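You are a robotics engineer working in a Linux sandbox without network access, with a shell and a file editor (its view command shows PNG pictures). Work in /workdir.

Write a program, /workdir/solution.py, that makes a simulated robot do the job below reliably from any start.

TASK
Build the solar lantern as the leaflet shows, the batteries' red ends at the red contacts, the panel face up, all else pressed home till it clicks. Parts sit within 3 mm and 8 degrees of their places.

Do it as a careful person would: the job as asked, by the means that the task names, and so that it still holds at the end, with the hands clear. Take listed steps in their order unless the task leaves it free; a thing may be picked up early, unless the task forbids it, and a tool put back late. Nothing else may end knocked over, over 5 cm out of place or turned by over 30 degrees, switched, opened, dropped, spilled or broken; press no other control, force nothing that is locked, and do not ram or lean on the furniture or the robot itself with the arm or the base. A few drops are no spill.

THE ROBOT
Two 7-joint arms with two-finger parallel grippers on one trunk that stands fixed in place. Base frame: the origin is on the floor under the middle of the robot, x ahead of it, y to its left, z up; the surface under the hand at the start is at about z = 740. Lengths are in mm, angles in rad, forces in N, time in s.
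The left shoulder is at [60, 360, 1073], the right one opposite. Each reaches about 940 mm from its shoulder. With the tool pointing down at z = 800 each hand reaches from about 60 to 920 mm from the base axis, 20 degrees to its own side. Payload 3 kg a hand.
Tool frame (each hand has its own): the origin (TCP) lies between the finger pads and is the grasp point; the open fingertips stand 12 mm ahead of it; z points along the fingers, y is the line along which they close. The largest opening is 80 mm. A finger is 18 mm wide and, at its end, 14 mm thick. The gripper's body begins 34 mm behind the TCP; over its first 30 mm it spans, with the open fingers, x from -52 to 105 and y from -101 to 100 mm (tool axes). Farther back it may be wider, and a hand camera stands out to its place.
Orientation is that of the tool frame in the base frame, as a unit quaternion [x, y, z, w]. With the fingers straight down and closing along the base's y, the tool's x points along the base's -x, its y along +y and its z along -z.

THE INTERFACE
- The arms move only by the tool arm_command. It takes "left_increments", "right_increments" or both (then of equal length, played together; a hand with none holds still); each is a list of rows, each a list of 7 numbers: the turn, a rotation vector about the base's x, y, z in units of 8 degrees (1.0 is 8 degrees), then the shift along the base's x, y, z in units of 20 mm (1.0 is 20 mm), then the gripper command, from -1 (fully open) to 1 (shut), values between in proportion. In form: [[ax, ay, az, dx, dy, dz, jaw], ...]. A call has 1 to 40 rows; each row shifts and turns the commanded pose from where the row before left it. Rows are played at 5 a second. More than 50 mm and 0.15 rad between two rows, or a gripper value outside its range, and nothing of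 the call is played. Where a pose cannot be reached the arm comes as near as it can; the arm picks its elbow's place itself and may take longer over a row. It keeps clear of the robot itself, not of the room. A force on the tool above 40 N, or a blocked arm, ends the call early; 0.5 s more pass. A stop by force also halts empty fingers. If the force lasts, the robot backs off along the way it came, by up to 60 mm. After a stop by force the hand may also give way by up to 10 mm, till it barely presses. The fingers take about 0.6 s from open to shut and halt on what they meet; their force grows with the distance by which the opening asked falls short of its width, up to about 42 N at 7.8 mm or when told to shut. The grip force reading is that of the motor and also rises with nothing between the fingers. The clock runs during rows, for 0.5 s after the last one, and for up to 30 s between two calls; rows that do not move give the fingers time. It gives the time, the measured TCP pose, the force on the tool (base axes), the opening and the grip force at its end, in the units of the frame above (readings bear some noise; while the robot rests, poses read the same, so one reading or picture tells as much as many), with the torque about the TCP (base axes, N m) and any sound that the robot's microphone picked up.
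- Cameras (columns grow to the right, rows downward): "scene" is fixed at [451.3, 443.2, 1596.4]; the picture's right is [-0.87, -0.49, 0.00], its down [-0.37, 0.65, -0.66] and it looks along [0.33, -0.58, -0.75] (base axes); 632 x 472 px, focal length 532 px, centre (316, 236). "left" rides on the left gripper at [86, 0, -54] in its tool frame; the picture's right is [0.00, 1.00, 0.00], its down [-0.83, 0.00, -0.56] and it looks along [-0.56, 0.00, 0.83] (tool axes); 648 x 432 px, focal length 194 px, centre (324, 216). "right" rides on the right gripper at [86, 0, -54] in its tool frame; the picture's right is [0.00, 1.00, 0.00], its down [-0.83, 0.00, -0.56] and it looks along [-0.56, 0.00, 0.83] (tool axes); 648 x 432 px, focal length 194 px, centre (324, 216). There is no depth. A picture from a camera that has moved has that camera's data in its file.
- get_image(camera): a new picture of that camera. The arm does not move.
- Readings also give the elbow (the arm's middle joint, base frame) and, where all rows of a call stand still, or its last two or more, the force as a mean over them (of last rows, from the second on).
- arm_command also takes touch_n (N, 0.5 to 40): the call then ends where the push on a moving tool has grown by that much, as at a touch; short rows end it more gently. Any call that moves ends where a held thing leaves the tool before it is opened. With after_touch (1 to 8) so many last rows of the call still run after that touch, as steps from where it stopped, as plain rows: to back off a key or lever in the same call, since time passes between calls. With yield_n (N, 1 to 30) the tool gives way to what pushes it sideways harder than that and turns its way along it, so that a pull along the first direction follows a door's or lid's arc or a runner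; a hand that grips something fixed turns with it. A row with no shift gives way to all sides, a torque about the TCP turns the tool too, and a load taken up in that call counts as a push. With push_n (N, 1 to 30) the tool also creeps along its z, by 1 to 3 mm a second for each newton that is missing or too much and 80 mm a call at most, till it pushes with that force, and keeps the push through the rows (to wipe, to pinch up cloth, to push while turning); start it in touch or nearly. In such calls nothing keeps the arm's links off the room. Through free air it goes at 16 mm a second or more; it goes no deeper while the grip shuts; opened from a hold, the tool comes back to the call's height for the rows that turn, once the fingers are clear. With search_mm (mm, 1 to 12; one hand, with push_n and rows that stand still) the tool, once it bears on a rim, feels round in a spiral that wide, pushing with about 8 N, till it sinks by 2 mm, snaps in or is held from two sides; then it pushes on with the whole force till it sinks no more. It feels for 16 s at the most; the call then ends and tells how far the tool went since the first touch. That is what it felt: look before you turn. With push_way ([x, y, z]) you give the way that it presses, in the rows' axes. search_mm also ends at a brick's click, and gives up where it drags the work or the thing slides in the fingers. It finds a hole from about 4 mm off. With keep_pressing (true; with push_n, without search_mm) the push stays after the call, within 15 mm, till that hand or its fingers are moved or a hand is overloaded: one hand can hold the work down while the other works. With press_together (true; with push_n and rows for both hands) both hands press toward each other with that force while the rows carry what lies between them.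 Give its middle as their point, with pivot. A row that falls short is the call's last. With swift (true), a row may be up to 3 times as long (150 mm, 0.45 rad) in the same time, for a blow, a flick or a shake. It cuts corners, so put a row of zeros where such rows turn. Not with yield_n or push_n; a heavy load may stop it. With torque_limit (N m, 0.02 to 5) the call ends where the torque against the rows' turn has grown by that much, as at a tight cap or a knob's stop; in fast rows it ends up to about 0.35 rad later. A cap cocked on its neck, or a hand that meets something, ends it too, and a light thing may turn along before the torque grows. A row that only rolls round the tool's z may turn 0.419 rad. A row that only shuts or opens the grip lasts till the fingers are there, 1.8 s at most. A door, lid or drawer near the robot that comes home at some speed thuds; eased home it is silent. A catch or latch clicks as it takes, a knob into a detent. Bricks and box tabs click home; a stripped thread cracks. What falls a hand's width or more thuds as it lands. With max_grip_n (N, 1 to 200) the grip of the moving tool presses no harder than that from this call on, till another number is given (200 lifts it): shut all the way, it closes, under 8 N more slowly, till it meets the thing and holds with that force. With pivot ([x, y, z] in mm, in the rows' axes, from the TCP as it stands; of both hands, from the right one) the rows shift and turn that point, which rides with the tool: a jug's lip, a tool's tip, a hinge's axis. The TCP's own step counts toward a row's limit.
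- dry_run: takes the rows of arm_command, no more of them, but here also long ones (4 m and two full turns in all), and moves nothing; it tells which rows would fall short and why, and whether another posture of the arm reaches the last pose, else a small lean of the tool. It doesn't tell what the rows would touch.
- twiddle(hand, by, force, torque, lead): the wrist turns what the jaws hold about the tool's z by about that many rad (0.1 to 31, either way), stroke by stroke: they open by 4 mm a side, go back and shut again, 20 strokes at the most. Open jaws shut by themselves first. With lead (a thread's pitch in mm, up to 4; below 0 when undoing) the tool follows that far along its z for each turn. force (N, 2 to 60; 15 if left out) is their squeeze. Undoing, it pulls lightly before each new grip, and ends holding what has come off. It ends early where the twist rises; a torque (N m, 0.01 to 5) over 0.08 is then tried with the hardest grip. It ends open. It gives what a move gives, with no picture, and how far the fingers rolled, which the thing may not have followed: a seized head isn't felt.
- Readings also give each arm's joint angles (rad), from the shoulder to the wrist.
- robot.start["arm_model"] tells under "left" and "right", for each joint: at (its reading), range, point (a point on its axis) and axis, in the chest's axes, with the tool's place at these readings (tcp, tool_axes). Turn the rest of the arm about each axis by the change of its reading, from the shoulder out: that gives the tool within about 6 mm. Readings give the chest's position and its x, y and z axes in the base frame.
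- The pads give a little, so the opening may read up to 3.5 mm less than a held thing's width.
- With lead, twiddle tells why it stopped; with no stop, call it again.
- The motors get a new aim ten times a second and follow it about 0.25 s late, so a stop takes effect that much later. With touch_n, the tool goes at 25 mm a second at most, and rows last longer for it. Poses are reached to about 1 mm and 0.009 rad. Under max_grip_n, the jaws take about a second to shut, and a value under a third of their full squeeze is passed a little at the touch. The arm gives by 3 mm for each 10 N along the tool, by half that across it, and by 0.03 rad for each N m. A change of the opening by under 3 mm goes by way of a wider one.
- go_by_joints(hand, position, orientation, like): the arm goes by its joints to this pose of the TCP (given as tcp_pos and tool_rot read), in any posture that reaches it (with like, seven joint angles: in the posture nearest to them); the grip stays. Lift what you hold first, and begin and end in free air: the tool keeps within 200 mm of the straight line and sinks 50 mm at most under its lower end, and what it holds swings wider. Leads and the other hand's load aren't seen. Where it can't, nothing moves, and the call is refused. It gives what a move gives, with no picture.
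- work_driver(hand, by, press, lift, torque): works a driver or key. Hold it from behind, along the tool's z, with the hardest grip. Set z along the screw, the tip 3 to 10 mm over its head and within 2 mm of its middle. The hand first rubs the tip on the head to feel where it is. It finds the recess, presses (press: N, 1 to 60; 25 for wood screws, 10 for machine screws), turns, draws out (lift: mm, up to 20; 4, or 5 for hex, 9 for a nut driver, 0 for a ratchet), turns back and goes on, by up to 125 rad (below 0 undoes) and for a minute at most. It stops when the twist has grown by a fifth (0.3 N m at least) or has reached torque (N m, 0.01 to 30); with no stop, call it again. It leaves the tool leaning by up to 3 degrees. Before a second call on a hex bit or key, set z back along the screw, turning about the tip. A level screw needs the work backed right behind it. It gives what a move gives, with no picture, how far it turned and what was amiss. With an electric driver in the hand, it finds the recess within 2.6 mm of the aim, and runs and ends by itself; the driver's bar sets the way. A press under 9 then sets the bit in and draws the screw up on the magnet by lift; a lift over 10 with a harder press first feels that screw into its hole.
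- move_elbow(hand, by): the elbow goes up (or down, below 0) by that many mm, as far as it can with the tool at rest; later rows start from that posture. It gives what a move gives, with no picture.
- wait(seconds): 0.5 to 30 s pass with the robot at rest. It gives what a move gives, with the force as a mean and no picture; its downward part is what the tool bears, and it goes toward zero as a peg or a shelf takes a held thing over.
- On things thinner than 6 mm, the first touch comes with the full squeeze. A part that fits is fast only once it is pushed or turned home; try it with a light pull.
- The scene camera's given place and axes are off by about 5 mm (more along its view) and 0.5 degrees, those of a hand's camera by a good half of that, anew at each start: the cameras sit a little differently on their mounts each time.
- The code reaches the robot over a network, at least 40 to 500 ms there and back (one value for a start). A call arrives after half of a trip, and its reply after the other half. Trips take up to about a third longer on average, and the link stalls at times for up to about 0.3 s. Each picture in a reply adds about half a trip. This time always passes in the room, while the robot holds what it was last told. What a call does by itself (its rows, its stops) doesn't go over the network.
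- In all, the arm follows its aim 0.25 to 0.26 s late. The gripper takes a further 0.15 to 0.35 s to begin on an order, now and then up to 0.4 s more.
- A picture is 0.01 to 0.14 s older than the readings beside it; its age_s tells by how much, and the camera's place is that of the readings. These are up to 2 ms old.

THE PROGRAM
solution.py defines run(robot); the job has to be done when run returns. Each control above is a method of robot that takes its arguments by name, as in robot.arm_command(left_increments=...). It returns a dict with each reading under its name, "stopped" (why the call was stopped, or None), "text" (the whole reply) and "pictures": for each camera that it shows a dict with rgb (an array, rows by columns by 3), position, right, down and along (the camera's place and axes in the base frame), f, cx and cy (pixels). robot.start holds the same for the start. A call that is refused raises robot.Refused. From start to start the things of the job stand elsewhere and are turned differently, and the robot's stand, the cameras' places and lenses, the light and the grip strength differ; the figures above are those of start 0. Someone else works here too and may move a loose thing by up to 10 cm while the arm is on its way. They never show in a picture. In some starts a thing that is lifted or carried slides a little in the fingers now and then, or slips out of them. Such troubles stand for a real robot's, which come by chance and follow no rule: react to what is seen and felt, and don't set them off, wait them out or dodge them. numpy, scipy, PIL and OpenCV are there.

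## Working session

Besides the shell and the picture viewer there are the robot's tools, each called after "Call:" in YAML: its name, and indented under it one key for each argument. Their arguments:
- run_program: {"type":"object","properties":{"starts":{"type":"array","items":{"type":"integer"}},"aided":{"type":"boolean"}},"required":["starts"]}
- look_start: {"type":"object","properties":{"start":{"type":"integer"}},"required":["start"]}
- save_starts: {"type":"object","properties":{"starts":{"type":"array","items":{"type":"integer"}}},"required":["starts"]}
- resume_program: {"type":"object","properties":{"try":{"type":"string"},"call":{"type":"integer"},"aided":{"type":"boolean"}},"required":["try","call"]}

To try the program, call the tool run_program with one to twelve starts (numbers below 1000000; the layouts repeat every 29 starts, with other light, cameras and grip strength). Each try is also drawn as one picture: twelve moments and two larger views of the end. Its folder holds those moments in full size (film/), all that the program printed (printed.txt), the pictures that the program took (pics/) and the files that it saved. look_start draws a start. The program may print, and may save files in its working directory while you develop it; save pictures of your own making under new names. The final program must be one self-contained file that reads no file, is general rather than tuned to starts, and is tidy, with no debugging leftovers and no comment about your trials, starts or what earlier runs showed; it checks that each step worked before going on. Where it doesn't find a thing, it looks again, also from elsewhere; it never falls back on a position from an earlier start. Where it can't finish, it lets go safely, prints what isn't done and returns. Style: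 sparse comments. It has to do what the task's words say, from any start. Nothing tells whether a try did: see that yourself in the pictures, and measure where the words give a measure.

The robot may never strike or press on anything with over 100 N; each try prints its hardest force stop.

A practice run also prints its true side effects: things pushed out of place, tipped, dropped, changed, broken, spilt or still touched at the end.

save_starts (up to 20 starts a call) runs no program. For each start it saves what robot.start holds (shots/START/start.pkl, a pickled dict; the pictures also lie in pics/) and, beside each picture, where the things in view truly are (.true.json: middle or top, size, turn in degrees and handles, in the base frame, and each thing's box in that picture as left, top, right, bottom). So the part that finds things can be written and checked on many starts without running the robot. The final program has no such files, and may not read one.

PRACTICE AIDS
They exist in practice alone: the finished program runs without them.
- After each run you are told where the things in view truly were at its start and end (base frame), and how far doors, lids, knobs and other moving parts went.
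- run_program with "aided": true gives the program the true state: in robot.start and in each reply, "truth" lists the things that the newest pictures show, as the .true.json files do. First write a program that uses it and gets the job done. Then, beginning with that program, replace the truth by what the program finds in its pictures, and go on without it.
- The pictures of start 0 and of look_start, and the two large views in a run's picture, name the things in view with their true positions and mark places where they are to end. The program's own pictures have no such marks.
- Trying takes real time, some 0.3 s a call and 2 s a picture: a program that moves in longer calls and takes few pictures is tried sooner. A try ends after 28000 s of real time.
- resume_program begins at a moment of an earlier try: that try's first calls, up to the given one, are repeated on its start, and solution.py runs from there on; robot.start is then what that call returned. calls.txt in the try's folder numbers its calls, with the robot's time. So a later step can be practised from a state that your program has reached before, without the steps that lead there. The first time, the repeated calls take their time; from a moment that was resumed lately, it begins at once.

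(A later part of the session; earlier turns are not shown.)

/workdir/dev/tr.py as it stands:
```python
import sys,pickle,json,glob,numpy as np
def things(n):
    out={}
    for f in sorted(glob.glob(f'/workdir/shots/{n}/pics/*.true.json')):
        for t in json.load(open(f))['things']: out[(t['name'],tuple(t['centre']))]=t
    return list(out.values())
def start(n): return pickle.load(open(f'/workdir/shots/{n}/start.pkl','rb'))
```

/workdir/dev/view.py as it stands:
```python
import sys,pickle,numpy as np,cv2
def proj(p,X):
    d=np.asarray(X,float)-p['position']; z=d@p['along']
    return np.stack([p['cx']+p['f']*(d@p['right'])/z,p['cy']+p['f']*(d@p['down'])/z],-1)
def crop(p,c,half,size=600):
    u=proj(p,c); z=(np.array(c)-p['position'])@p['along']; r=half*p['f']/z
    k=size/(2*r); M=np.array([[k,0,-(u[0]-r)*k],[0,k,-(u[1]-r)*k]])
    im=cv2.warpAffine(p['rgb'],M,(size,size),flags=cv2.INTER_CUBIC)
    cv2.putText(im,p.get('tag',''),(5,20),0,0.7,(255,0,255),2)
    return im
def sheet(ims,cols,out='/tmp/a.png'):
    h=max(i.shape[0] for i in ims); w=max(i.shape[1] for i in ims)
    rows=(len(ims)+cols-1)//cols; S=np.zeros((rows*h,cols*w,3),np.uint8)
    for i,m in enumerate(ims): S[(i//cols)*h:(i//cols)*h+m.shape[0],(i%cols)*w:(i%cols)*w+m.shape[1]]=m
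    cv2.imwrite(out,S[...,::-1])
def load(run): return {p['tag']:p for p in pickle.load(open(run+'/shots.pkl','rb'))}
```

```bash
cd /workdir; cat src/d_arm.py src/e_plan.py
```

```text
# ---------------------------------------------------------------- the arms

DOWN = pose(turn=(0, 180, 0))
SHOULDER = {'left': np.array([60.0, 360, 1073]), 'right': np.array([60.0, -360, 1073])}
MID_TWIST = {'left': -45, 'right': 45}
PARK = {'left': (430, 420, 1010), 'right': (430, -480, 1010)}


def tool(p, yaw=0, lean=0):
    return pose(p, yaw * UP) @ pose(turn=(0, -lean, 0)) @ DOWN


def tilt(T):
    return np.degrees(np.arccos(np.clip(-T[..., 2, 2], -1, 1)))


def heading(T):
    return np.degrees(np.arctan2(-T[..., 1, 0] - T[..., 0, 1], T[..., 1, 1] - T[..., 0, 0]))


def twist(hand, T):
    """The way from the shoulder to the tool, and the wrist's turn from the middle of its range."""
    out = T[..., :3, 3] - SHOULDER[hand]
    middle = np.degrees(np.arctan2(out[..., 1], out[..., 0])) + MID_TWIST[hand]
    return middle, wrap(heading(T) - middle)


def stretch(hand, T):
    """The distance from the shoulder to the wrist."""
    z = T[..., :3, 2]
    v = T[..., :3, 3] - 207 * z - SHOULDER[hand]
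    along = (v * z).sum(-1)
    return np.hypot(along, np.linalg.norm(v - along[..., None] * z, axis=-1) - 88)


def strain(hand, T):
    """A cost of holding the tool so; inf where the arm cannot."""
    lean, reach, turn = tilt(T), stretch(hand, T), np.abs(twist(hand, T)[1])
    cost = (lean / 20) ** 2 + lean / 30 + 3 * ramp(reach, 665, 712) ** 2 + 2 * ramp(turn, 100, 150) ** 2
    return np.where((lean < 56) & (reach < 712) & (turn < 150), cost, np.inf)


def between(hand, A, B, step, ease=False):
    """Poses from A to B along a line, with the wrist going the way round that it can."""
    a, b = sum(twist(hand, A)), sum(twist(hand, B))
    if abs(wrap(b - a)) < 20:
        b = a + wrap(b - a)
    start = spin(-a) @ A
    swing = turn_between(start, spin(-b) @ B)
    size = max(distance(A, B) / step, (abs(b - a) + np.linalg.norm(swing)) / 7.4)
    s = np.linspace(0, 1, int(np.ceil(size * (1.55 if ease else 1) + 1e-6)) + 1)[1:]
    poses = []
    for k in (s * s * (3 - 2 * s) if ease else s):
        poses.append(spin(a + k * (b - a)) @ pose(turn=k * swing) @ start)
        poses[-1][:3, 3] = A[:3, 3] + k * (B[:3, 3] - A[:3, 3])
    return poses


class Arm:
    def __init__(self, robot, hand, state):
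        self.robot, self.hand, self.state = robot, hand, state
        self.camera, self.aim, self.doubt, self.clicked = Camera(), self.T, 1.0, False
        self.opening = min(80.0, self.width)
        self.held = self.grasp = None

    @property
    def T(self):
        T = pose(self.state[self.hand + '_tcp_pos'])
        T[:3, :3] = Rotation.from_quat(self.state[self.hand + '_tool_rot']).as_matrix()
        return T

    @property
    def width(self):
        return self.state[self.hand + '_grip_width']

    def solids(self):
        return gripper(self.width).moved(self.T)

    def rows(self, poses):
        steps = [np.r_[turn_between(A, B) / 8, (B - A)[:3, 3] / 20, 1 - self.opening / 40]
                 for A, B in zip([self.aim] + poses, poses)]
        return {self.hand + '_increments': np.array(steps).tolist()}

    def play(self, poses, **options):
        """Goes through the poses; returns why it stopped early, if it did."""
        for i in range(0, len(poses), 40):
            reply = self.robot.arm_command(**self.rows(poses[i:i + 40]), **options)
            self.state.update(reply)
            self.clicked |= any(word in str(reply.get('heard')) for word in ('snap', 'click'))
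            self.aim = poses[i:i + 40][-1]
            if reply['stopped'] or 'push_n' in options:
                self.aim, self.doubt = self.T, 3.0
            if self.held:
                self.held.put(self.T @ inv(self.grasp))
            if reply['stopped']:
                return reply['stopped']
        return None

    def route(self, goals, step, ease=True):
        return [T for A, B in zip([self.aim] + goals, goals) for T in between(self.hand, A, B, step, ease)]

    def reaches(self, goals):
        poses = self.route(goals, 90, ease=False)
        poses = poses[::-int(np.ceil(len(poses) / 40))][::-1]
        return 'fall short' not in self.robot.dry_run(**self.rows(poses))['text']

    def move(self, *goals, step=42):
        """Moves through free air and comes to rest."""
        stopped = self.play(self.route(list(goals), step))
        if self.held and self.lost():
            raise Trouble(f'the {self.held.kind.name} slipped out')
        if stopped:
            raise Trouble(f'the {self.hand} arm was stopped: {stopped}')
        if distance(self.T, self.aim) > 2.5:
            self.play([self.aim] * 2)
            self.doubt += 3.0 * (distance(self.T, self.aim) > 2.5)
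        # The arm comes to rest a little beside its aim, at random; the aim is known from the mean.
        gain = self.doubt / (self.doubt + 0.3)
        self.aim, self.doubt = shifted(self.aim, gain * (self.T - self.aim)[:3, 3]), self.doubt * (1 - gain) + 0.01
        if distance(self.T, goals[-1]) > 25:
            raise Trouble(f'the {self.hand} arm fell short')

    def feel(self, dz, force, step):
        """Goes down by dz, or till it touches; returns whether it did."""
        return bool(self.play(self.route([raised(self.aim, -dz)], step, ease=False), touch_n=force))

    def push(self, force, rows):
        self.play([self.aim] * rows, push_n=force, yield_n=2, push_way=[0, 0, -1])

    def jaws(self, opening, **options):
        self.opening = opening
        return self.play([self.aim], **options)

    def lost(self):
        return self.width < self.held.kind.width - 5 or self.width < 2


# ---------------------------------------------------------------- planning

HOVER = 70


def grips(kind):
    """Tool poses in a part's own frame from all round, and a cost for each."""
    turns = range(0, 360, 15 if kind.round_grip else 180 if kind is BATTERY else 90)
    swings = np.array([tool((0, 0, 0), 0, lean) for lean in range(-180, 180, 5)])
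    poses = [pose((0, 0, height), yaw * UP) @ swings @ pose((0, 0, -depth))
             for yaw in turns for height, depth in kind.bites]
    return np.concatenate(poses), np.tile(np.repeat(0.4 * np.arange(len(kind.bites)), len(swings)), len(turns))


def alike(kind, T):
    """All poses in which a part looks as it does in T."""
    return [T @ spin(yaw) for yaw in range(0, 360, kind.period or 15)]


def crowding(T, opening, others, own):
    """A cost of going straight down to a tool pose; inf where the hand would touch something."""
    hand = gripper(opening)
    fingers, palm = (join(part.moved(raised(T, dz)) for dz in (0, 15, 35, HOVER)) for part in (hand[:4], hand[4:]))
    tips = min(fingers.gap(others + own, 8), fingers.lowest() - TABLE)
    rest = min(palm.gap(others, 25), palm.gap(own, 25) + 3, palm.lowest() - TABLE - 3)
    if tips < 0.6 or rest < 5:
        return np.inf
    return 1 / tips + 15 / rest


class Plan:
    def __init__(self, cost, arm, part, grasp, goal):
        self.cost, self.arm, self.part, self.grasp, self.goal = cost, arm, part, grasp, goal


def plans(arm, part, goals, others):
    """Ways for an arm to bring a part to one of the goals, the best first."""
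    kind, hand, goals = part.kind, arm.hand, np.array(goals)
    grasps, costs = grips(kind)
    picks = part.T @ grasps
    costs = costs + strain(hand, picks) + strain(hand, raised(picks, HOVER)) / 4
    keep = np.isfinite(costs) & (np.abs(picks[:, 2, 1]) < 0.2)
    grasps, picks, costs = grasps[keep], picks[keep], costs[keep]
    places = goals[None] @ grasps[:, None]
    costs = (costs[:, None] + strain(hand, places) + strain(hand, raised(places, HOVER)) / 4
             + np.abs(twist(hand, places)[1] - twist(hand, picks)[1][:, None]) / 300
             + (ramp(picks[:, 0, 0], 0, 1)[:, None] + ramp(places[..., 0, 0], 0, 1)) / 3)
    found, at_pick, at_place = [], {}, {}
    for i, j in zip(*np.unravel_index(np.argsort(costs, axis=None), costs.shape)):
        if np.isinf(costs[i, j]) or len(found) >= 4 and costs[i, j] + 1.4 > found[3].cost:
            break
        if i not in at_pick:
            at_pick[i] = crowding(picks[i], kind.width + kind.wide, others, part.solids())
        spot = tuple(np.round(places[i, j], 2).ravel() + 0.0)
        if np.isfinite(at_pick[i]) and spot not in at_place:
            at_place[spot] = crowding(places[i, j], kind.width + kind.narrow + 2, others, part.solids(goals[j]))
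        cost = costs[i, j] + at_pick[i] + at_place.get(spot, np.inf)
        if np.isfinite(cost):
            found = sorted(found + [Plan(cost, arm, part, grasps[i], goals[j])], key=lambda plan: plan.cost)
    return found[:4]


def passage(arm, goal, others, floor=0):
    """The lowest clear way to a tool pose: up, across and down."""
    body = gripper(max(arm.width, arm.opening))
    if arm.held:
        body = body + arm.held.solids(inv(arm.grasp))
    start = arm.aim
    lifts = sorted(itertools.product((0, 25, 50, 80, 120, 170), repeat=2), key=lambda pair: 1.2 * pair[0] + pair[1])
    for margin, (up, down) in itertools.product((14, 5), lifts):
        A, B = raised(start, max(up, floor - start[2, 3])), raised(goal, max(down, floor - goal[2, 3]))
        poses = between(arm.hand, A, B, 14)
        if (stretch(arm.hand, np.array(poses)) < 716).all() and all(
                body.moved(T).gap(others, margin) >= margin and body.moved(T).lowest() > TABLE + margin for T in poses):
            return [A] * int(distance(A, start) > 0) + [B] * int(distance(B, goal) > 0) + [goal]
    raise Trouble(f'no clear way for the {arm.hand} arm')
```

```bash
cd /workdir; cat src/f_job.py; cat dev/debug.py dev/lib.py dev/pl.sh
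```

```text
# ---------------------------------------------------------------- the job

SURVEY = {'left': (680, 80, 950), 'right': (680, -230, 950)}
LOOKOUTS = [('right', (660, -80, 960), 0), ('left', (680, 200, 960), 20), ('right', (680, -380, 960), -20),
            ('left', (720, 60, 960), -70), ('right', (720, -220, 960), 70), ('left', (560, 40, 1020), -10)]
CRUISE = 925
SURE = 0.5


def lies(kind):
    """The ways in which a thing can lie on the table."""
    ways = [ON_SIDE] if kind is POST else [np.eye(4), ON_SIDE] if kind is SHADE else [np.eye(4)]
    return [raised(T, TABLE - kind.solids.moved(T).lowest()) for T in ways]


def new_thing(kind):
    thing = Thing(kind, raised(np.eye(4), TABLE))
    for part, place in LOADS.get(kind, []):
        Thing(part, thing.T @ place).ride(thing)
    return thing


class Job:
    def __init__(self, robot):
        self.robot, self.state = robot, dict(robot.start)
        self.arms = [Arm(robot, hand, self.state) for hand in HANDS]
        self.things, self.foot = [], None

    def others(self, *things):
        left_out = [t for thing in things if thing for t in thing.family()]
        return join(t.kind.solids.moved(t.T) for t in self.things if t not in left_out)

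    def partner(self, arm):
        return self.arms[arm is self.arms[0]]

    def look(self, arm):
        reply = self.robot.get_image(camera=arm.hand)
        self.state.update(reply)
        robot = arm.solids()[:-2] + self.partner(arm).solids()
        return Picture(arm.camera, reply['pictures'][arm.hand], arm.T[:3, 3], robot)

    def travel(self, arm, goal, floor=0):
        arm.move(*passage(arm, goal, self.others(arm.held) + self.partner(arm).solids(), floor))

    def park(self, arm):
        goal = tool(PARK[arm.hand])
        if distance(arm.T, goal) > 30:
            self.travel(arm, goal, CRUISE)

    # ---- finding things

    def survey(self):
        """Calibrates each hand's camera on the things in view, then finds them all."""
        pictures, found = [], {}
        kinds = (ROOF, FOOT, FRAME, REST, SHADE, LAMP, HOLDER)
        for arm in self.arms:
            self.park(self.partner(arm))
            arm.opening, views = 80, []
            for yaw in (-70, -35, 0, 35, 70):
                arm.move(tool(SURVEY[arm.hand], yaw + MID_TWIST[arm.hand] / 4))
                views.append(self.look(arm))
            views = [views[i] for i in (2, 1, 3, 0, 4)]
            self.things = [find_leaflet(views[:1], NOTHING)[1]]
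            for kind in kinds:
                thing = new_thing(kind)
                if hunt(thing, [thing.T], views[:1], self.others()) > 0.6:
                    self.things += thing.family()
            marks = [t for t in self.things[1:] if not t.carrier and np.linalg.norm(t.T[:3, 3] - views[0].eye) < 420]
            if len(marks) < 2:
                raise Trouble(f'too little in view of the {arm.hand} camera')
            for n in range(2, 6):
                fit(marks, views[:n], self.others(*marks), camera=arm.camera)
            pictures += views
            found.update((t.kind, t) for t in marks)
        self.things = [find_leaflet(pictures[::2], NOTHING)[1]] + [t for thing in found.values() for t in thing.family()]
        for kind in kinds:
            if kind not in found:
                thing = new_thing(kind)
                self.things += thing.family()
                self.search(thing, pictures[::2])
        self.foot = next(t for t in self.things if t.kind is FOOT)

    def search(self, thing, pictures):
        """Finds a thing wherever it lies, if need be from other places."""
        before = thing.T
        for view in [None] + LOOKOUTS:
            if view:
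                arm = self.arms[HANDS.index(view[0])]
                if self.partner(arm).held:
                    continue
                self.park(self.partner(arm))
                self.travel(arm, tool(*view[1:]), CRUISE)
                pictures = pictures[-2:] + [self.look(arm)]
            if hunt(thing, lies(thing.kind), pictures, self.others(thing)) > SURE:
                thing.ride(None)
                return
        thing.put(before)
        raise Trouble(f'cannot find the {thing.kind.name}')

    def locate(self, thing, pic):
        before = thing.T
        if settle(thing, [pic], self.others(thing)) < SURE:
            thing.put(before)
            self.search(thing, [pic])

    def review(self, pic, wanted):
        """Checks that things are still where they were; returns how far the most moved one went."""
        before = [t.T for t in self.things]
        for thing in self.things:
            if thing.carrier or thing.kind is LEAFLET or any(thing is arm.held for arm in self.arms):
                continue
            if thing is wanted or thing is wanted.carrier:
                self.locate(thing, pic)
                continue
            T, others = thing.T, self.others(thing)
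            score, share = likeness(thing.solids(), thing.kind.key, [pic], others)
            if share > 0.6 and score[0] < 0.5 and np.linalg.norm(T[:3, 3] - pic.eye) < 450:
                if hunt(thing, lies(thing.kind), [pic], others) < max(SURE, score[0] + 0.2) or distance(T, thing.T) > 130:
                    thing.put(T)
        if wanted.carrier:
            self.locate(wanted, pic)
        return max(distance(t.T, T) for t, T in zip(self.things, before))

    # ---- choosing

    def loose(self):
        return [t for t in self.things if hasattr(t.kind, 'bites') and t.carrier is not self.foot]

    def ways(self, part, goals, without=None):
        others = self.others(part, without)
        return sorted((p for arm in self.arms for p in plans(arm, part, goals, others)), key=lambda p: p.cost)

    def free_spots(self, part, near, yaw):
        """Poses on the table with room all round."""
        others, rated = self.others(part), []
        lie = spin(yaw) @ lies(part.kind)[0]
        middle = part.solids(lie).T[:, :3, 3].mean(0) * (1, 1, 0)
        for x, y in itertools.product(range(585, 800, 30), range(-420, 330, 30)):
            T = shifted(lie, (x, y, 0) - middle)
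            room = part.solids(T).gap(others, 90)
            if room > 22:
                rated.append((np.hypot(x - near[0], y - near[1]) - 3 * room, x, y, T))
        return [r[-1] for r in sorted(rated, key=lambda r: r[:3])]

    def relays(self, part, goals):
        """Ways to set a part down where it can be taken afresh, with the cost of both legs."""
        found, T = [], part.T
        for turn in (0, 45, -45):
            for spot in self.free_spots(part, (620, goals[0][1, 3]), heading(goals[0] @ DOWN) + turn)[:16:2]:
                first = self.ways(part, alike(part.kind, spot))[:1]
                part.T = spot
                second = self.ways(part, goals)[:1] if first else []
                part.T = T
                if second:
                    first[0].cost += second[0].cost + 3
                    found += first
        return found

    def clearings(self, part, goals):
        """Ways to move a loose neighbour that is in the hand's way."""
        found = []
        for other in self.loose():
            if other.carrier or other is part or min(distance(other.T, part.T), distance(other.T, goals[0])) > 200:
                continue
            then = self.ways(part, goals, other)[:1] or self.ways(part, [raised(part.T, 60)], other)[:1]
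            if not then or self.ways(part, [raised(part.T, 60)]) and not self.ways(part, goals, other):
                continue
            spots = [T for T in self.free_spots(other, other.T[:2, 3], heading(other.T @ DOWN))
                     if min(distance(T, part.T), distance(T, goals[0])) > 170]
            for first in self.ways(other, [G for T in spots[:6] for G in alike(other.kind, T)])[:1] if spots else []:
                first.cost += then[0].cost + 5
                found.append(first)
        return found

    def choose(self, kind, seat):
        """The next move towards filling a seat, and whether it is the last one."""
        goals = alike(kind, self.foot.T @ seat)
        parts = [t for t in self.loose() if t.kind is kind]
        direct = [plan for part in parts for plan in self.ways(part, goals)]
        options = list(direct)
        if min((plan.cost for plan in direct), default=np.inf) > 12:
            options += [plan for part in parts for plan in self.relays(part, goals) + self.clearings(part, goals)]
        for plan in sorted(options, key=lambda plan: plan.cost)[:10]:
            pick, place = plan.part.T @ plan.grasp, plan.goal @ plan.grasp
            self.park(self.partner(plan.arm))
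            if plan.arm.reaches([raised(plan.arm.aim, 1), raised(pick, HOVER), pick, raised(place, HOVER), place]):
                return plan, plan in direct
        raise Trouble(f'no way to bring the {kind.name} to its place')

    # ---- handling

    def approach(self, kind, seat):
        """Brings a hand over the part to be moved next, and sees that it is still there."""
        for _ in range(6):
            plan, last = self.choose(kind, seat)
            arm, part = plan.arm, plan.part
            arm.opening = part.kind.width + part.kind.wide
            pick = part.T @ plan.grasp
            self.travel(arm, raised(pick, max(HOVER, CRUISE - 25 - pick[2, 3])), CRUISE - 25)
            if self.review(self.look(arm), part) > 6 or distance(arm.T, raised(pick, arm.T[2, 3] - pick[2, 3])) > 10:
                continue
            arm.move(raised(part.T @ plan.grasp, 38), step=25)
            before = part.T
            self.locate(part, self.look(arm))
            if distance(before, part.T) < 6 and distance(arm.T, part.T @ plan.grasp) < 50:
                return plan, last
        raise Trouble(f'the {kind.name} does not stay put')

    def take(self, plan):
        arm, part = plan.arm, plan.part
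        pick = part.T @ plan.grasp
        arm.move(raised(pick, 30), step=10)
        if arm.feel(27, 4, 4):
            raise Trouble(f'the fingers met something over the {part.kind.name}')
        arm.move(pick, step=1.5)
        for _ in range(3):
            if abs(arm.T[2, 3] - pick[2, 3]) < 0.8:
                break
            arm.move(raised(pick, 1.5), pick, step=1.5)
        arm.jaws(0)
        if abs(arm.width - part.kind.width + 1) > 3:
            raise Trouble(f'the grip on the {part.kind.name} is {arm.width} mm wide')
        part.ride(None)
        arm.held, arm.grasp = part, inv(part.T) @ arm.T
        self.see_held(arm, self.look(arm), (1, 1, 0.05, 0.05, 0.05, 1.5))

    def see_held(self, arm, pic, spread, frame=None):
        """Measures how the part sits in the fingers."""
        part = arm.held
        part.put(arm.T @ inv(arm.grasp))
        met = fit([part], [pic], self.others(part), spread, frame)[0]
        arm.grasp = inv(part.T) @ arm.T
        return met

    def carry(self, plan, seat):
        """Takes the held part to just over its goal; returns the goal as last seen."""
        arm, part = plan.arm, plan.part
        place = inv(self.foot.T) @ plan.goal
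        arm.move(raised(arm.aim, 30 if part.kind is POST else 20), step=10)
        for _ in range(4):
            goal = self.foot.T @ place if seat else plan.goal
            height = 56 if part.kind is SHADE and seat else part.kind.entry + 22
            self.travel(arm, raised(goal, height) @ arm.grasp)
            pic = self.look(arm)
            self.see_held(arm, pic, (1, 0.2, 1, 0.3, 1, 0.3), arm.T)
            if self.review(pic, self.foot) < 6 and distance(arm.T, raised(goal, height) @ arm.grasp) < 15:
                return self.foot.T @ place if seat else plan.goal
        raise Trouble('the lantern does not stay put')

    def insert(self, arm, goal):
        """Presses the held part home; returns whether it went."""
        part, kind = arm.held, arm.held.kind
        place = inv(self.foot.T) @ goal
        for nudge in ((0, 0, 0), (0, 0, 0), (1, 0, 0), (-1, 0, 0), (0, 1, 0), (0, -1, 0)):
            arm.move(raised(self.foot.T @ place, kind.entry + 5) @ arm.grasp, step=12)
            pic = self.look(arm)
            self.see_held(arm, pic, (1, 0.2, 1, 0.3, 1, 0.3), arm.T)
            self.locate(self.foot, pic)
            goal = self.foot.T @ place
            arm.move(shifted(goal, nudge + (kind.entry + 2) * UP) @ arm.grasp, step=3)
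            arm.clicked = False
            arm.feel(part.T[2, 3] - goal[2, 3] + 2, 3, 1.4)
            if kind.press:
                arm.push(kind.press, 8)
                if not arm.clicked:
                    arm.push(kind.press + 10, 10)
            short = part.T[2, 3] - goal[2, 3]
            if kind.press:
                arm.push(1, 7)
            if arm.clicked or short < 2.5:
                part.put(goal)
                return
        raise Trouble(f'the {kind.name} does not go in')

    def let_go(self, arm):
        part, arm.held = arm.held, None
        arm.jaws(min(80, part.kind.width + part.kind.narrow))
        arm.move(raised(arm.aim, HOVER), step=16)

    def fill(self, kind, seat):
        for _ in range(8):
            plan, last = self.approach(kind, seat)
            arm, part = plan.arm, plan.part
            self.take(plan)
            goal = self.carry(plan, last)
            if last:
                self.insert(arm, goal)
            else:
                arm.move(raised(goal, 6) @ arm.grasp, step=12)
                arm.feel(9, 2.5, 1.2)
            self.let_go(arm)
            if last:
                part.ride(self.foot)
                self.locate(self.foot, self.look(arm))
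                return
        raise Trouble(f'the {kind.name} is not in place')


def run(robot):
    job = Job(robot)
    job.survey()
    for kind, seat in STEPS:
        job.fill(kind, seat)
    for arm in job.arms:
        job.park(arm)


# ======== practice-only wrapper
import pickle, time, traceback
np.set_printoptions(suppress=True, precision=1, linewidth=220)
_NAMES = {'lantern foot': FOOT, 'lantern solar panel': PANEL, 'red-ended battery': BATTERY, 'lamp unit': LAMP, 'opal shade': SHADE, 'corner post': POST, 'lantern roof': ROOF, 'panel frame': FRAME, 'post holder': HOLDER, 'parts rest': REST}
_MID = {FOOT: 16.5, PANEL: 1.5, BATTERY: 7, LAMP: 34, SHADE: 36, POST: 59, ROOF: 13.5, FRAME: 8.5, HOLDER: 12.5, REST: 7.5}
_shots, _dbg = [], {'tag': '', 'truth': None, 'job': None, 't0': time.time()}
def _yaw(T): return np.degrees(np.arctan2(T[1, 0], T[0, 0]))
def _log(*a): print(f"[{_dbg['job'].state['time']:.0f}|{time.time() - _dbg['t0']:.0f}]", *a, flush=True)
def _err(th):
    c = apply(th.T, (0, 0, _MID.get(th.kind, 0))); s = f"{th.kind.name} at {c} yaw {_yaw(th.T):.1f} tilt {np.degrees(np.arccos(min(1, th.T[2, 2]))):.1f}"
    tt = [t for t in _dbg['truth'] or [] if _NAMES.get(t['name']) is th.kind]
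    if tt:
        t = min(tt, key=lambda t: np.linalg.norm(c - t['centre'])); per = th.kind.period or 1e-6
        s += f" ERR {c - t['centre']} yaw {(_yaw(th.T) - t['yaw'] + per / 2) % per - per / 2:.1f} truetilt {t['tilt']}"
    return s
def _wrap(cls, name, after=None, tag=True):
    f = getattr(cls, name) if cls else globals()[name]
    def g(*a, **k):
        old = _dbg['tag']
        if tag: _dbg['tag'] = name
        try: r = f(*a, **k)
        except Trouble as e:
            if not getattr(e, 'said', 0): _log('TROUBLE in', name, e); e.said = 1
            raise
        finally: _dbg['tag'] = old
        if after: after(r, *a, **k)
        return r
    setattr(cls, name, g) if cls else globals().__setitem__(name, g)
class _Spy:
    def __init__(s, r): s._r = r; s.n = 0
    def __getattr__(s, k):
        v = getattr(s._r, k)
        if k in ('start', 'Refused'): return v
        def g(**kw):
            rep = v(**kw); s.n += 1
            if k == 'get_image':
                _dbg['truth'] = rep.get('truth'); _dbg['shot'] = dict(rep['pictures'][kw['camera']])
            if k == 'dry_run' and 'fall short' in rep['text']: _log('dry', rep['text'][:200])
            if k == 'arm_command':
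                h = [x for x in HANDS if x + '_increments' in kw][0]; o = {a: b for a, b in kw.items() if 'incr' not in a and a != 'push_way'}
                if o or rep.get('heard') or rep['stopped']:
                    _log(f"   #{s.n} {h[0]} {o} at {rep[h + '_tcp_pos']} F {rep[h + '_wrist_force']} w {rep[h + '_grip_width']} {rep.get('heard') or ''} {(rep['stopped'] or '').replace('the force on the tool changed by as much as was asked', 'touch')[:70 if 'as much as' not in (rep['stopped'] or '') else 38]}")
            return rep
        return g
def _looked(pic, job, arm):
    s = _dbg['shot']; s.update(tag=f"{len(_shots)}_{_dbg['tag']}", cam=arm.hand, truth=_dbg['truth'], fix=arm.camera.fix.copy(), offset=arm.camera.offset.copy(), tint=arm.camera.tint,
        state={k: v for k, v in job.state.items() if k not in ('pictures', 'text', 'truth', 'arm_model')}, call=job.robot.n,
        things=[(t.kind.name, t.T.copy(), job.things.index(t.carrier) if t.carrier else None, any(a.held is t for a in job.arms)) for t in job.things])
    s['rgb'] = cv2.imencode('.png', s['rgb'])[1]; _shots.append(s)
_wrap(Job, 'look', _looked, tag=False)
def _surveyed(r, job):
    for a in job.arms: _log('fix', a.hand, a.camera.fix[:3, 3], turn_between(np.eye(4), a.camera.fix) * 10, a.camera.offset)
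    for t in job.things:
        if not t.carrier: _log('  ', _err(t))
_wrap(Job, 'survey', _surveyed)
_wrap(Job, 'choose', lambda r, job, *a: _log(f"PLAN {r[0].part.kind.name} {r[0].arm.hand} last={r[1]} cost {r[0].cost:.1f} lean {tilt(r[0].part.T @ r[0].grasp):.0f} to {r[0].goal[:3, 3]} call {job.robot.n}"))
_wrap(Job, 'locate', lambda r, job, th, *a: _log(f"  pic {len(_shots) - 1} sure {_dbg.get('sure', 0):.2f}", _err(th)), tag=False)
_wrap(None, 'settle', lambda r, *a, **k: _dbg.__setitem__('sure', r), tag=False)
_wrap(None, 'hunt', lambda r, th, *a, **k: _dbg['tag'] != 'survey' and _log(f'  hunt {r:.2f}', _err(th)), tag=False)
_wrap(Job, 'see_held', lambda r, job, arm, *a, **k: _log(f"  pic {len(_shots) - 1} held {r} w {arm.width} in tool {inv(arm.grasp)[:3, 3]}", _err(arm.held)), tag=False)
for _n in _EXTRA: _wrap(Job, _n)
_run, _init = run, Job.__init__
def _init2(job, robot): _dbg['job'] = job; _init(job, robot)
Job.__init__ = _init2
def run(robot):
    try: _run(_Spy(robot))
    except Exception: traceback.print_exc(file=__import__('sys').stdout)
    finally:
        pickle.dump(_shots, open('shots.pkl', 'wb')); _log('END pictures', len(_shots), 'calls', _dbg['job'].robot.n); print(' ' * 3000 + '.')
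import sys,time; sys.path.insert(0,'/workdir/dev')
import glob
for f in sorted(glob.glob('/workdir/src/[a-y]_*.py')): exec(compile(open(f).read(),f,'exec'))
from view import sheet,crop
from tr import *
np.set_printoptions(suppress=True,precision=2,linewidth=200)
NAMES={'lantern foot':FOOT,'lantern solar panel':PANEL,'red-ended battery':BATTERY,'lamp unit':LAMP,'opal shade':SHADE,'corner post':POST,'lantern roof':ROOF,'panel frame':FRAME,'post holder':HOLDER,'parts rest':REST,'leaflet':LEAFLET}
def tool_of(s,h):
    T=pose(s[h+'_tcp_pos']); T[:3,:3]=Rotation.from_quat(s[h+'_tool_rot']).as_matrix(); return T
def picture(cam,shot,s,h):
    p=Picture(cam,shot,np.array(s[h+'_tcp_pos']),join(gripper(s[k+'_grip_width']).moved(tool_of(s,k)) for k in HANDS)[np.arange(18)!=(7 if h=='left' else 16)]); p.rgb=shot['rgb']; return p
def yaw_of(T): return np.degrees(np.arctan2(T[1,0],T[0,0]))
def draw(pic,things,others=NOTHING,c=None,half=None,size=500,k=2,tag=''):
    if c is None: o=np.zeros(2); im=cv2.resize(pic.rgb,None,fx=k,fy=k,interpolation=cv2.INTER_CUBIC); sh=.5
    else:
        u=pic.project(np.array(c)[None])[0]; r=half*pic.f/apply(inv(pic.T),c)[2]; k=size/2/r; o=u-r; sh=0
        im=cv2.warpAffine(pic.rgb,np.array([[k,0,-o[0]*k],[0,k,-o[1]*k]]),(size,size),flags=cv2.INTER_CUBIC)
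    for t in things:
        P,uv,n=clear_edges(t.solids(),pic,others+join(x.solids() for x in things if x is not t))
        for q in (uv+sh-o)*k-sh: cv2.circle(im,(int(q[0]*16),int(q[1]*16)),16,(255,0,255),-1,cv2.LINE_AA,4)
    cv2.putText(im,tag,(5,20),0,0.6,(255,0,255),2)
    return im
KINDS={k.name:k for k in NAMES.values()}
def shots(run):
    S=pickle.load(open(glob.glob(f'/workdir/runs/{run}*')[0]+'/shots.pkl','rb')); return S
def rebuild(s):
    s=dict(s); s['rgb']=cv2.imdecode(s['rgb'],cv2.IMREAD_UNCHANGED)
    cam=Camera(); cam.tint=s['tint']; p=picture(cam,s,s['state'],s['cam']); cam.fix=s['fix'].copy(); cam.offset=s['offset'].copy(); cam.count=50
    p.robot=gripper(s['state'][s['cam']+'_grip_width']).moved(tool_of(s['state'],s['cam']))[:-2]+join(gripper(s['state'][k+'_grip_width']).moved(tool_of(s['state'],k)) for k in HANDS if k!=s['cam'])
    p.tag=s['tag']; p.truth=s['truth']; p.tool=tool_of(s['state'],s['cam']); p.state=s['state']
    p.things=[Thing(KINDS[n],T.copy()) for n,T,c,h in s['things']]; p.held=None
    for t,(n,T,c,h) in zip(p.things,s['things']):
        if c is not None: t.ride(p.things[c])
        if h: p.held=t
    return p
def oth(p,*ths):
    out=[t for th in ths for t in th.family()]
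    return join(t.kind.solids.moved(t.T) for t in p.things if t not in out)
def near(p,kind,to=None):
    to=p.tool[:3,3] if to is None else to
    return min((t for t in p.things if t.kind is kind),key=lambda t:np.linalg.norm(t.middle()[:2]-to[:2]))
def dims(make,par,groups,free_pose=(1,1,0,0,0,1),radii=(4,3,2,1.5,1.5,1.5),quiet=False):
    """groups: list of [T, [(pic,others),...], free_pose?]; fits par and each T."""
    keys=list(par); par=dict(par)
    for radius in radii:
        S0=make(par); dS=[make({**par,k:par[k]+.01}) for k in keys]; rows=[]; offs=[]; n=len(keys)+6*len(groups)
        for gi,g in enumerate(groups):
            T=g[0]
            for pic,others in g[1]:
                W=S0.moved(T); P,uv,N=clear_edges(W,pic,others)
                if not len(P): continue
                q=np.einsum('mji,mnj->mni',W.T[:,:3,:3],P[None]-W.T[:,None,:3,3])/W.half[:,None]
                aq=np.abs(q); srt=np.sort(aq,2)
                rad=np.hypot(q[...,0],q[...,1])
                e=np.where(W.rod[:,None],np.abs(rad-1)+np.maximum(aq[...,2]-1,0)*5,np.abs(srt[...,2]-1)+np.abs(srt[...,1]-1))
                own=e.argmin(0); qq=q[own,np.arange(len(P))]
                off,st=find_edges(pic,uv,N,radius)
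                c=apply(inv(pic.T),P); gg=np.c_[N,-(N*c[:,:2]).sum(1)/c[:,2]]*pic.f/c[:,2:]; way=gg@pic.T[:3,:3].T
                J=np.zeros((len(P),n))
                for k,S in enumerate(dS):
                    M=S.moved(T); P2=np.einsum('nij,nj->ni',M.T[own,:3,:3],qq*M.half[own])+M.T[own,:3,3]
                    J[:,k]=((P2-P)/.01*way).sum(1)
                J[:,len(keys)+6*gi:len(keys)+6*gi+6]=np.c_[way,np.radians(np.cross(P-T[:3,3],way))]*np.array(g[2] if len(g)>2 else free_pose)
                rows.append(J[st>6]); offs.append(off[st>6])
        J=np.vstack(rows); off=np.concatenate(offs); x=np.zeros(n)
        for sc in (radius,radius/2,radius/3,radius/4,radius/4):
            Wt=J.T/(1+((off-J@x)/sc)**2); H=Wt@J+np.eye(n)*.5; x=np.linalg.solve(H,Wt@off)
        for k,key in enumerate(keys): par[key]+=x[k]
        for gi,g in enumerate(groups):
            d=x[len(keys)+6*gi:][:6]; g[0]=shifted(turned(g[0],d[3:],g[0][:3,3]),d[:3])
    sd=np.sqrt(np.diag(np.linalg.inv(H)))*.4
    print('med',np.median(abs(off-J@x)).round(2),len(off),' '.join(f'{k}={par[k]:.2f}±{s:.2f}' for k,s in zip(keys,sd)))
    if not quiet:
        for g in groups: print('   ',g[0][:3,3],round(yaw_of(g[0]),1))
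    return par
#!/bin/bash
# pl.sh run : the log without tracebacks
grep -v -E '^  (File|  )|^ *\.?$|^Traceback' /workdir/runs/$1*/printed.txt | sed -e 's/ truetilt 0$//' -e 's/ tilt 0.0 / /' -e "s/, 'yield_n': 2//" -e 's/stopped in row [0-9]* ([a-z]* hand): //' -e 's/  */ /g' | cut -c1-${2:-170}
```

```bash
cd /workdir; dev/pl.sh 011_start1/ 200 2>/dev/null | head -0; ls runs | tail; for r in 011_start1 ; do grep -v -E '^ *\.?$' runs/$r/printed.txt | tail -30 | cut -c1-200; done; echo; echo ======; dev/pl.sh 011_start17 | tail -22
```

```text
007_start18
008_start3
009_start18
010_start1
010_start2
010_start5
011_start1
011_start17
011_start18
011_start2
[103|150]   hunt 0.76 foot at [ 796.4 -119.3  756.5] yaw -100.9 tilt 0.0 ERR [ 2.4 -2.3  0.5] yaw 0.1 truetilt 0
[103|150]   pic 16 sure 0.25 foot at [ 796.4 -119.3  756.5] yaw -100.9 tilt 0.0 ERR [ 2.4 -2.3  0.5] yaw 0.1 truetilt 0
[110|161]   pic 17 held 0.8928571428571429 w 13.0 in tool [ 1.9 -0.3 14.1] battery at [ 585.7 -145.2  782.7] yaw -101.1 tilt 0.5 ERR [-0.3 -0.2  2.7] yaw -0.1 truetilt 15
[110|161]   hunt 0.18 foot at [ 794.9 -128.9  756.5] yaw 78.1 tilt 0.0 ERR [  0.9 -11.9   0.5] yaw 179.1 truetilt 0
[118|174]   hunt 0.75 foot at [ 796.3 -119.3  756.5] yaw -101.0 tilt 0.0 ERR [ 2.3 -2.3  0.5] yaw 0.0 truetilt 0
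[118|174]   pic 18 sure 0.32 foot at [ 796.3 -119.3  756.5] yaw -101.0 tilt 0.0 ERR [ 2.3 -2.3  0.5] yaw 0.0 truetilt 0
[126|184]   pic 19 held 0.9298245614035088 w 13.0 in tool [ 2.6 -0.2 13.7] battery at [ 585.7 -145.   783.9] yaw -101.4 tilt 0.3 ERR [-0.3  1.   2.9] yaw 0.6 truetilt 14
[126|184]   hunt 0.25 foot at [ 799.9 -124.6  756.5] yaw 73.3 tilt 0.0 ERR [ 5.9 -7.6  0.5] yaw 174.3 truetilt 0
[133|197]   hunt 0.73 foot at [ 796.2 -119.1  756.5] yaw -100.7 tilt 0.0 ERR [ 2.2 -2.1  0.5] yaw 0.3 truetilt 0
[133|197]   pic 20 sure 0.59 foot at [ 796.2 -119.1  756.5] yaw -100.7 tilt 0.0 ERR [ 2.2 -2.1  0.5] yaw 0.3 truetilt 0
[133|197] TROUBLE in carry the lantern does not stay put
Traceback (most recent call last):
  File "solution.py", line 1146, in run
    try: _run(_Spy(robot))
         ~~~~^^^^^^^^^^^^^
  File "solution.py", line 1075, in run
    job.fill(kind, seat)
    ~~~~~~~~^^^^^^^^^^^^
  File "solution.py", line 1101, in g
    try: r = f(*a, **k)
             ~^^^^^^^^^
  File "solution.py", line 1057, in fill
    goal = self.carry(plan, last)
  File "solution.py", line 1101, in g
    try: r = f(*a, **k)
             ~^^^^^^^^^
  File "solution.py", line 1020, in carry
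    raise Trouble('the lantern does not stay put')
<run_path>.Trouble: the lantern does not stay put
[133|197] END pictures 21 calls 50

======
[241|331] pic 39 held 0.7220956719817767 w 53.4 in tool [15.6 -0.6 61.5] shade at [772.1 -75.1 875.6] yaw 17.8 tilt 0.8 ERR [0.1 0.9 0.6] yaw -0.2 truetilt 1
[241|331] pic 39 sure 0.83 foot at [772.2 -74.2 756.5] yaw -72.3 ERR [0.2 0.8 0.5] yaw -0.3
[243|336] pic 40 held 0.7031963470319634 w 53.4 in tool [15.4 -0.4 60.8] shade at [771.8 -74.2 834.1] yaw 17.9 tilt 0.3 ERR [-0.2 0.8 0.1] yaw -0.1 truetilt 1
[243|336] pic 40 sure 0.83 foot at [771.9 -74.2 756.5] yaw -72.4 ERR [-0.1 0.8 0.5] yaw -0.4
[244|342] #147 l {'touch_n': 3} at [772.4, -74.2, 846.9] F [0.2, 0.7, 1.2] w 53.4 touch; t
[247|347] #148 l {'push_n': 15} at [772.1, -74.0, 845.6] F [-1.1, -0.3, 14.2] w 53.4 snap, pop 
[249|351] #149 l {'push_n': 1} at [770.8, -73.5, 845.9] F [1.3, 0.3, 0.3] w 53.4 
[254|356] pic 41 sure 0.73 foot at [771.5 -73.9 756.5] yaw -72.4 ERR [-0.5 0.1 0.5] yaw -0.4
[260|362] PLAN post right last=True cost 4.0 lean 10 to [ 824.3 -101.3 744.5] call 154
[264|366] pic 42 sure 0.82 post holder at [ 832.4 -253.6 752.5] yaw 74.4 ERR [0.4 0.4 0.5] yaw 0.4
[264|366] pic 42 sure 0.84 post at [ 824.1 -309.5 804. ] yaw 74.4 ERR [ 9.1 1.5 -0. ] yaw 0.0
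[264|367] PLAN post right last=True cost 4.0 lean 10 to [ 824.3 -101.3 744.5] call 157
[265|369] pic 43 sure 0.82 post holder at [ 832.8 -252.2 752.5] yaw 74.0 ERR [0.8 1.8 0.5] yaw -0.0
[265|369] pic 43 sure 0.87 post at [ 816.9 -310.9 804. ] yaw 74.0 ERR [1.9 0.1 0. ] yaw -0.0
[265|369] PLAN post right last=True cost 4.0 lean 10 to [ 824.3 -101.3 744.5] call 160
[267|372] pic 44 sure 0.81 post holder at [ 832.2 -253.1 752.5] yaw 74.2 ERR [0.2 0.9 0.5] yaw 0.2
[267|372] pic 44 sure 0.87 post at [ 822.5 -309.9 804. ] yaw 74.2 ERR [7.5 1.1 0. ] yaw 0.0
[269|374] pic 45 sure 0.88 post at [ 827.6 -308.6 804. ] yaw 74.2 ERR [12.6 2.4 0. ] yaw -0.0
[270|377] #166 r {'touch_n': 4} at [827.9, -309.7, 851.9] F [1.0, -0.8, 0.3] w 22.4 
[274|379] TROUBLE in take the grip on the post is 0.0 mm wide
<run_path>.Trouble: the grip on the post is 0.0 mm wide
[274|379] END pictures 46 calls 168
```

View /workdir/start0/pics/000_scene.png

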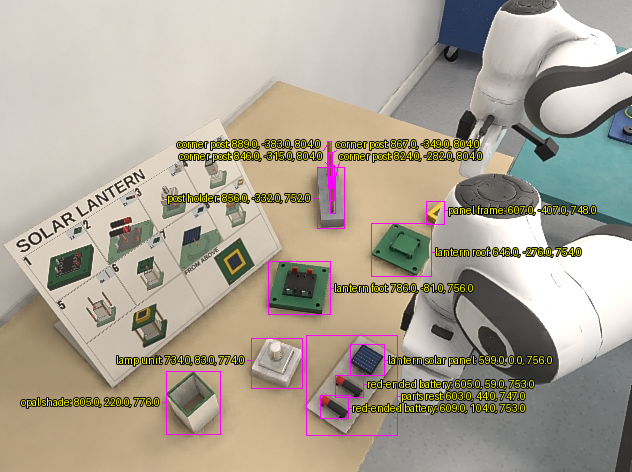

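```bash
cd /workdir; grep -v -E '^  (File|  )|^ *\.?$|^Traceback' runs/011_start1/printed.txt | sed -e 's/ truetilt 0$//' -e 's/ tilt 0.0 / /' -e 's/  */ /g' | cut -c1-170 | head -30; echo =====; dev/pl.sh 011_start18 | tail -42
```

```text
[42|69] fix left [0.3 1.5 0.6] [-0.7 1.2 -2.5] [0.2 0.2 0.6]
[42|69] fix right [-0.9 1.8 0. ] [ 0.1 -1.6 3.2] [ 2.2 -0.2 -0.5]
[42|69] leaflet at [986.7 51.1 740. ] yaw -99.3 tilt 0.0
[42|69] foot at [ 794.8 -118.1 756.5] yaw -101.5 ERR [ 0.8 -1.1 0.5] yaw -0.5
[42|69] parts rest at [683.4 102.1 747.5] yaw -83.5 ERR [-0.6 0.1 0.5] yaw 0.5
[42|69] shade at [824.9 155.6 776. ] yaw 56.1 ERR [0.9 0.6 0. ] yaw 0.1
[42|69] lamp unit at [860.6 42.7 774. ] yaw 7.7 ERR [ 1.6 0.7 -0. ] yaw 0.7
[42|69] roof at [ 608.7 -261.1 753.5] yaw 10.9 ERR [-0.3 -0.1 -0.5] yaw -0.1
[42|69] panel frame at [ 700.8 -420.8 748.5] yaw 20.7 ERR [-1.2 -0.8 0.5] yaw -0.3
[42|69] post holder at [ 843.6 -310.3 752.5] yaw 118.3 ERR [-0.4 -1.3 0.5] yaw -0.7
[59|85] PLAN battery left last=False cost 10.2 lean 0 to [ 585.9 -145.7 739.8] call 24
[62|90] pic 10 sure 0.93 parts rest at [684.5 101.6 747.5] yaw -83.6 ERR [ 0.5 -0.4 0.5] yaw 0.4
[62|90] pic 10 sure 0.93 battery at [677.7 161.4 753. ] yaw 6.5 ERR [ 0.7 -0.6 -0. ] yaw 0.5
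[65|94] pic 11 sure 0.92 battery at [678.9 161.5 753. ] yaw 6.5 ERR [ 1.9 -0.5 -0. ] yaw 0.5
[67|97] #30 l {'touch_n': 4} at [679.6, 161.1, 764.7] F [-0.1, 0.2, 0.1] w 30.0 
[72|101] pic 12 held 0.4716981132075472 w 13.0 in tool [-0.6 -0.2 15.6] battery at [679.5 161.5 753. ] yaw 6.8 ERR [2.5 0.5 0. ] yaw 0.8 truetilt 1
[80|113] pic 13 held 0.8 w 13.0 in tool [-0.2 -0.1 14.3] battery at [ 586. -145.8 783.2] yaw -101.7 tilt 0.8 ERR [-1. -1.8 1.2] yaw 0.3 truetilt 1
[80|113] hunt 0.29 foot at [ 796.9 -121.6 756.5] yaw 78.4 ERR [ 2.9 -4.6 0.5] yaw 179.4
[87|126] hunt 0.79 foot at [ 796.9 -119.8 756.5] yaw -100.4 ERR [ 2.9 -2.8 0.5] yaw 0.6
[87|126] pic 14 sure 0.28 foot at [ 796.9 -119.8 756.5] yaw -100.4 ERR [ 2.9 -2.8 0.5] yaw 0.6
[95|137] pic 15 held 0.8421052631578947 w 13.0 in tool [ 1.2 0. 14.6] battery at [ 586.1 -144.2 782.7] yaw -101.5 tilt 0.2 ERR [ 0.1 -0.2 1.7] yaw 0.5 truetilt 15
[95|137] hunt 0.19 foot at [ 799.1 -131.2 756.5] yaw 79.3 ERR [ 5.1 -14.2 0.5] yaw -179.7
[103|150] hunt 0.76 foot at [ 796.4 -119.3 756.5] yaw -100.9 ERR [ 2.4 -2.3 0.5] yaw 0.1
[103|150] pic 16 sure 0.25 foot at [ 796.4 -119.3 756.5] yaw -100.9 ERR [ 2.4 -2.3 0.5] yaw 0.1
[110|161] pic 17 held 0.8928571428571429 w 13.0 in tool [ 1.9 -0.3 14.1] battery at [ 585.7 -145.2 782.7] yaw -101.1 tilt 0.5 ERR [-0.3 -0.2 2.7] yaw -0.1 truetilt 15
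[110|161] hunt 0.18 foot at [ 794.9 -128.9 756.5] yaw 78.1 ERR [ 0.9 -11.9 0.5] yaw 179.1
[118|174] hunt 0.75 foot at [ 796.3 -119.3 756.5] yaw -101.0 ERR [ 2.3 -2.3 0.5] yaw 0.0
[118|174] pic 18 sure 0.32 foot at [ 796.3 -119.3 756.5] yaw -101.0 ERR [ 2.3 -2.3 0.5] yaw 0.0
[126|184] pic 19 held 0.9298245614035088 w 13.0 in tool [ 2.6 -0.2 13.7] battery at [ 585.7 -145. 783.9] yaw -101.4 tilt 0.3 ERR [-0.3 1. 2.9] yaw 0.6 truetilt 14
[126|184] hunt 0.25 foot at [ 799.9 -124.6 756.5] yaw 73.3 ERR [ 5.9 -7.6 0.5] yaw 174.3
=====
[224|307] pic 36 held 0.8095238095238095 w 7.2 in tool [ 7.4 -0.4 103.1] post at [ 845.9 -331. 804. ] yaw 89.0 ERR [2.9 2. 0. ] yaw 0.0
[231|318] pic 37 held 0.96 w 7.2 in tool [ 7.1 -0. 102.9] post at [759.9 -95.4 836.6] yaw 70.2 tilt 0.2 ERR [3.9 0.6 0.6] yaw -0.0
[231|318] pic 37 sure 0.77 foot at [706.6 -74.6 756.5] yaw -64.5 ERR [-0.4 0.4 0.5] yaw -0.5
[233|322] pic 38 held 0.9459459459459459 w 7.2 in tool [ 7.1 -0.4 103.5] post at [764.4 -93.7 820.1] yaw 70.2 tilt 0.3 ERR [3.4 0.3 0.1] yaw -0.0
[233|322] pic 38 sure 0.79 foot at [706.4 -74.6 756.5] yaw -64.5 ERR [-0.6 0.4 0.5] yaw -0.5
[235|326] #136 r {'touch_n': 3} at [762.0, -94.1, 859.3] F [0.1, -0.6, -0.1] w 7.2 touch; 
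[236|331] #137 r {'push_n': 12} at [763.5, -94.1, 859.4] F [0.3, -1.3, 11.1] w 7.2 
[239|336] #138 r {'push_n': 22} at [765.2, -93.4, 859.1] F [0.2, -0.1, 22.1] w 7.2 
[241|340] #139 r {'push_n': 1} at [762.6, -94.4, 859.4] F [0.9, 0.4, 0.2] w 7.2 
[245|343] pic 39 held 0.95 w 7.2 in tool [ 6.5 0.1 103.1] post at [763.6 -94.5 820.1] yaw 70.6 tilt 0.6 ERR [4.6 0.5 0.1] yaw 0.0
[245|343] pic 39 sure 0.80 foot at [706.6 -74.6 756.5] yaw -64.4 ERR [-0.4 0.4 0.5] yaw -0.4
[246|347] #143 r {'touch_n': 3} at [760.0, -94.4, 859.3] F [0.7, 0.4, 0.2] w 7.2 touch; 
[248|351] #144 r {'push_n': 12} at [761.2, -93.8, 859.2] F [-0.8, -0.2, 11.1] w 7.2 
[250|357] #145 r {'push_n': 22} at [762.5, -93.0, 858.8] F [-0.1, -0.8, 21.8] w 7.2 
[253|361] #146 r {'push_n': 1} at [759.8, -94.5, 859.1] F [0.4, 0.2, 1.3] w 7.2 
[256|363] pic 40 held 0.9166666666666666 w 7.2 in tool [ 6.3 0.3 102.8] post at [762.6 -94.3 820.1] yaw 70.7 tilt 0.3 ERR [4.6 0.7 0.1] yaw -0.0 truetilt 1
[256|364] pic 40 sure 0.78 foot at [706.7 -74.5 756.5] yaw -64.4 ERR [-0.3 0.5 0.5] yaw -0.4
[258|368] #150 r {'touch_n': 3} at [762.8, -95.2, 859.1] F [0.3, -0.9, 0.0] w 7.2 touch; 
[260|371] #151 r {'push_n': 12} at [763.1, -95.1, 858.8] F [-0.2, -1.0, 12.4] w 7.2 
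[263|376] #152 r {'push_n': 22} at [765.1, -94.0, 858.6] F [-0.3, 0.0, 21.3] w 7.2 
[266|381] #153 r {'push_n': 1} at [762.9, -95.3, 859.1] F [-0.2, 0.4, 0.1] w 7.2 
[269|384] pic 41 held 0.9142857142857143 w 7.2 in tool [ 6. 0.3 102.3] post at [763.3 -94.3 819.9] yaw 70.7 tilt 0.4 ERR [ 5.3 0.7 -0.1] yaw 0.0 truetilt 1
[269|384] pic 41 sure 0.78 foot at [706.7 -74.5 756.5] yaw -64.4 ERR [-0.3 0.5 0.5] yaw -0.4
[270|387] #157 r {'touch_n': 3} at [759.7, -94.3, 858.9] F [0.0, 0.0, -1.1] w 7.2 touch; 
[272|392] #158 r {'push_n': 12} at [760.6, -94.0, 858.6] F [-0.6, -0.7, 11.2] w 7.2 
[274|396] #159 r {'push_n': 22} at [761.7, -93.1, 858.5] F [-0.2, 0.7, 22.0] w 7.2 
[277|399] #160 r {'push_n': 1} at [760.0, -93.8, 858.7] F [0.0, 0.4, 0.6] w 7.2 
[280|403] pic 42 held 0.9428571428571428 w 7.2 in tool [ 6.1 0.1 102.2] post at [763.1 -94.3 819.8] yaw 70.7 tilt 0.2 ERR [ 5.1 0.7 -0.2] yaw -0.0 truetilt 1
[280|403] pic 42 sure 0.77 foot at [706.7 -74.6 756.5] yaw -64.3 ERR [-0.3 0.4 0.5] yaw -0.3
[282|407] #164 r {'touch_n': 3} at [760.3, -92.7, 858.9] F [0.4, -0.6, 0.0] w 7.2 touch; 
[284|411] #165 r {'push_n': 12} at [761.7, -92.5, 858.5] F [0.0, 0.4, 10.6] w 7.2 
[286|417] #166 r {'push_n': 22} at [762.6, -91.9, 858.4] F [-0.2, 0.7, 21.6] w 7.2 
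[289|421] #167 r {'push_n': 1} at [760.9, -92.8, 858.6] F [0.8, -0.7, 0.3] w 7.2 
[292|424] pic 43 held 0.9393939393939394 w 7.2 in tool [ 5.9 0.5 101.9] post at [762.2 -94.7 819.7] yaw 70.3 tilt 0.1 ERR [5.2 1.3 0.7] yaw -0.0 truetilt 1
[292|424] pic 43 sure 0.81 foot at [706.7 -74.5 756.5] yaw -64.3 ERR [-0.3 0.5 0.5] yaw -0.3
[294|429] #171 r {'touch_n': 3} at [760.4, -95.3, 858.7] F [0.4, -0.1, 0.0] w 7.2 touch; 
[296|433] #172 r {'push_n': 12} at [761.7, -94.7, 858.2] F [0.4, 0.0, 12.1] w 7.2 
[298|438] #173 r {'push_n': 22} at [763.0, -94.2, 858.0] F [0.0, 0.1, 21.2] w 7.2 
[301|442] #174 r {'push_n': 1} at [760.8, -95.0, 858.5] F [0.3, -0.5, 0.9] w 7.2 
[303|442] TROUBLE in insert the post does not go in
<run_path>.Trouble: the post does not go in
[303|442] END pictures 44 calls 174
```

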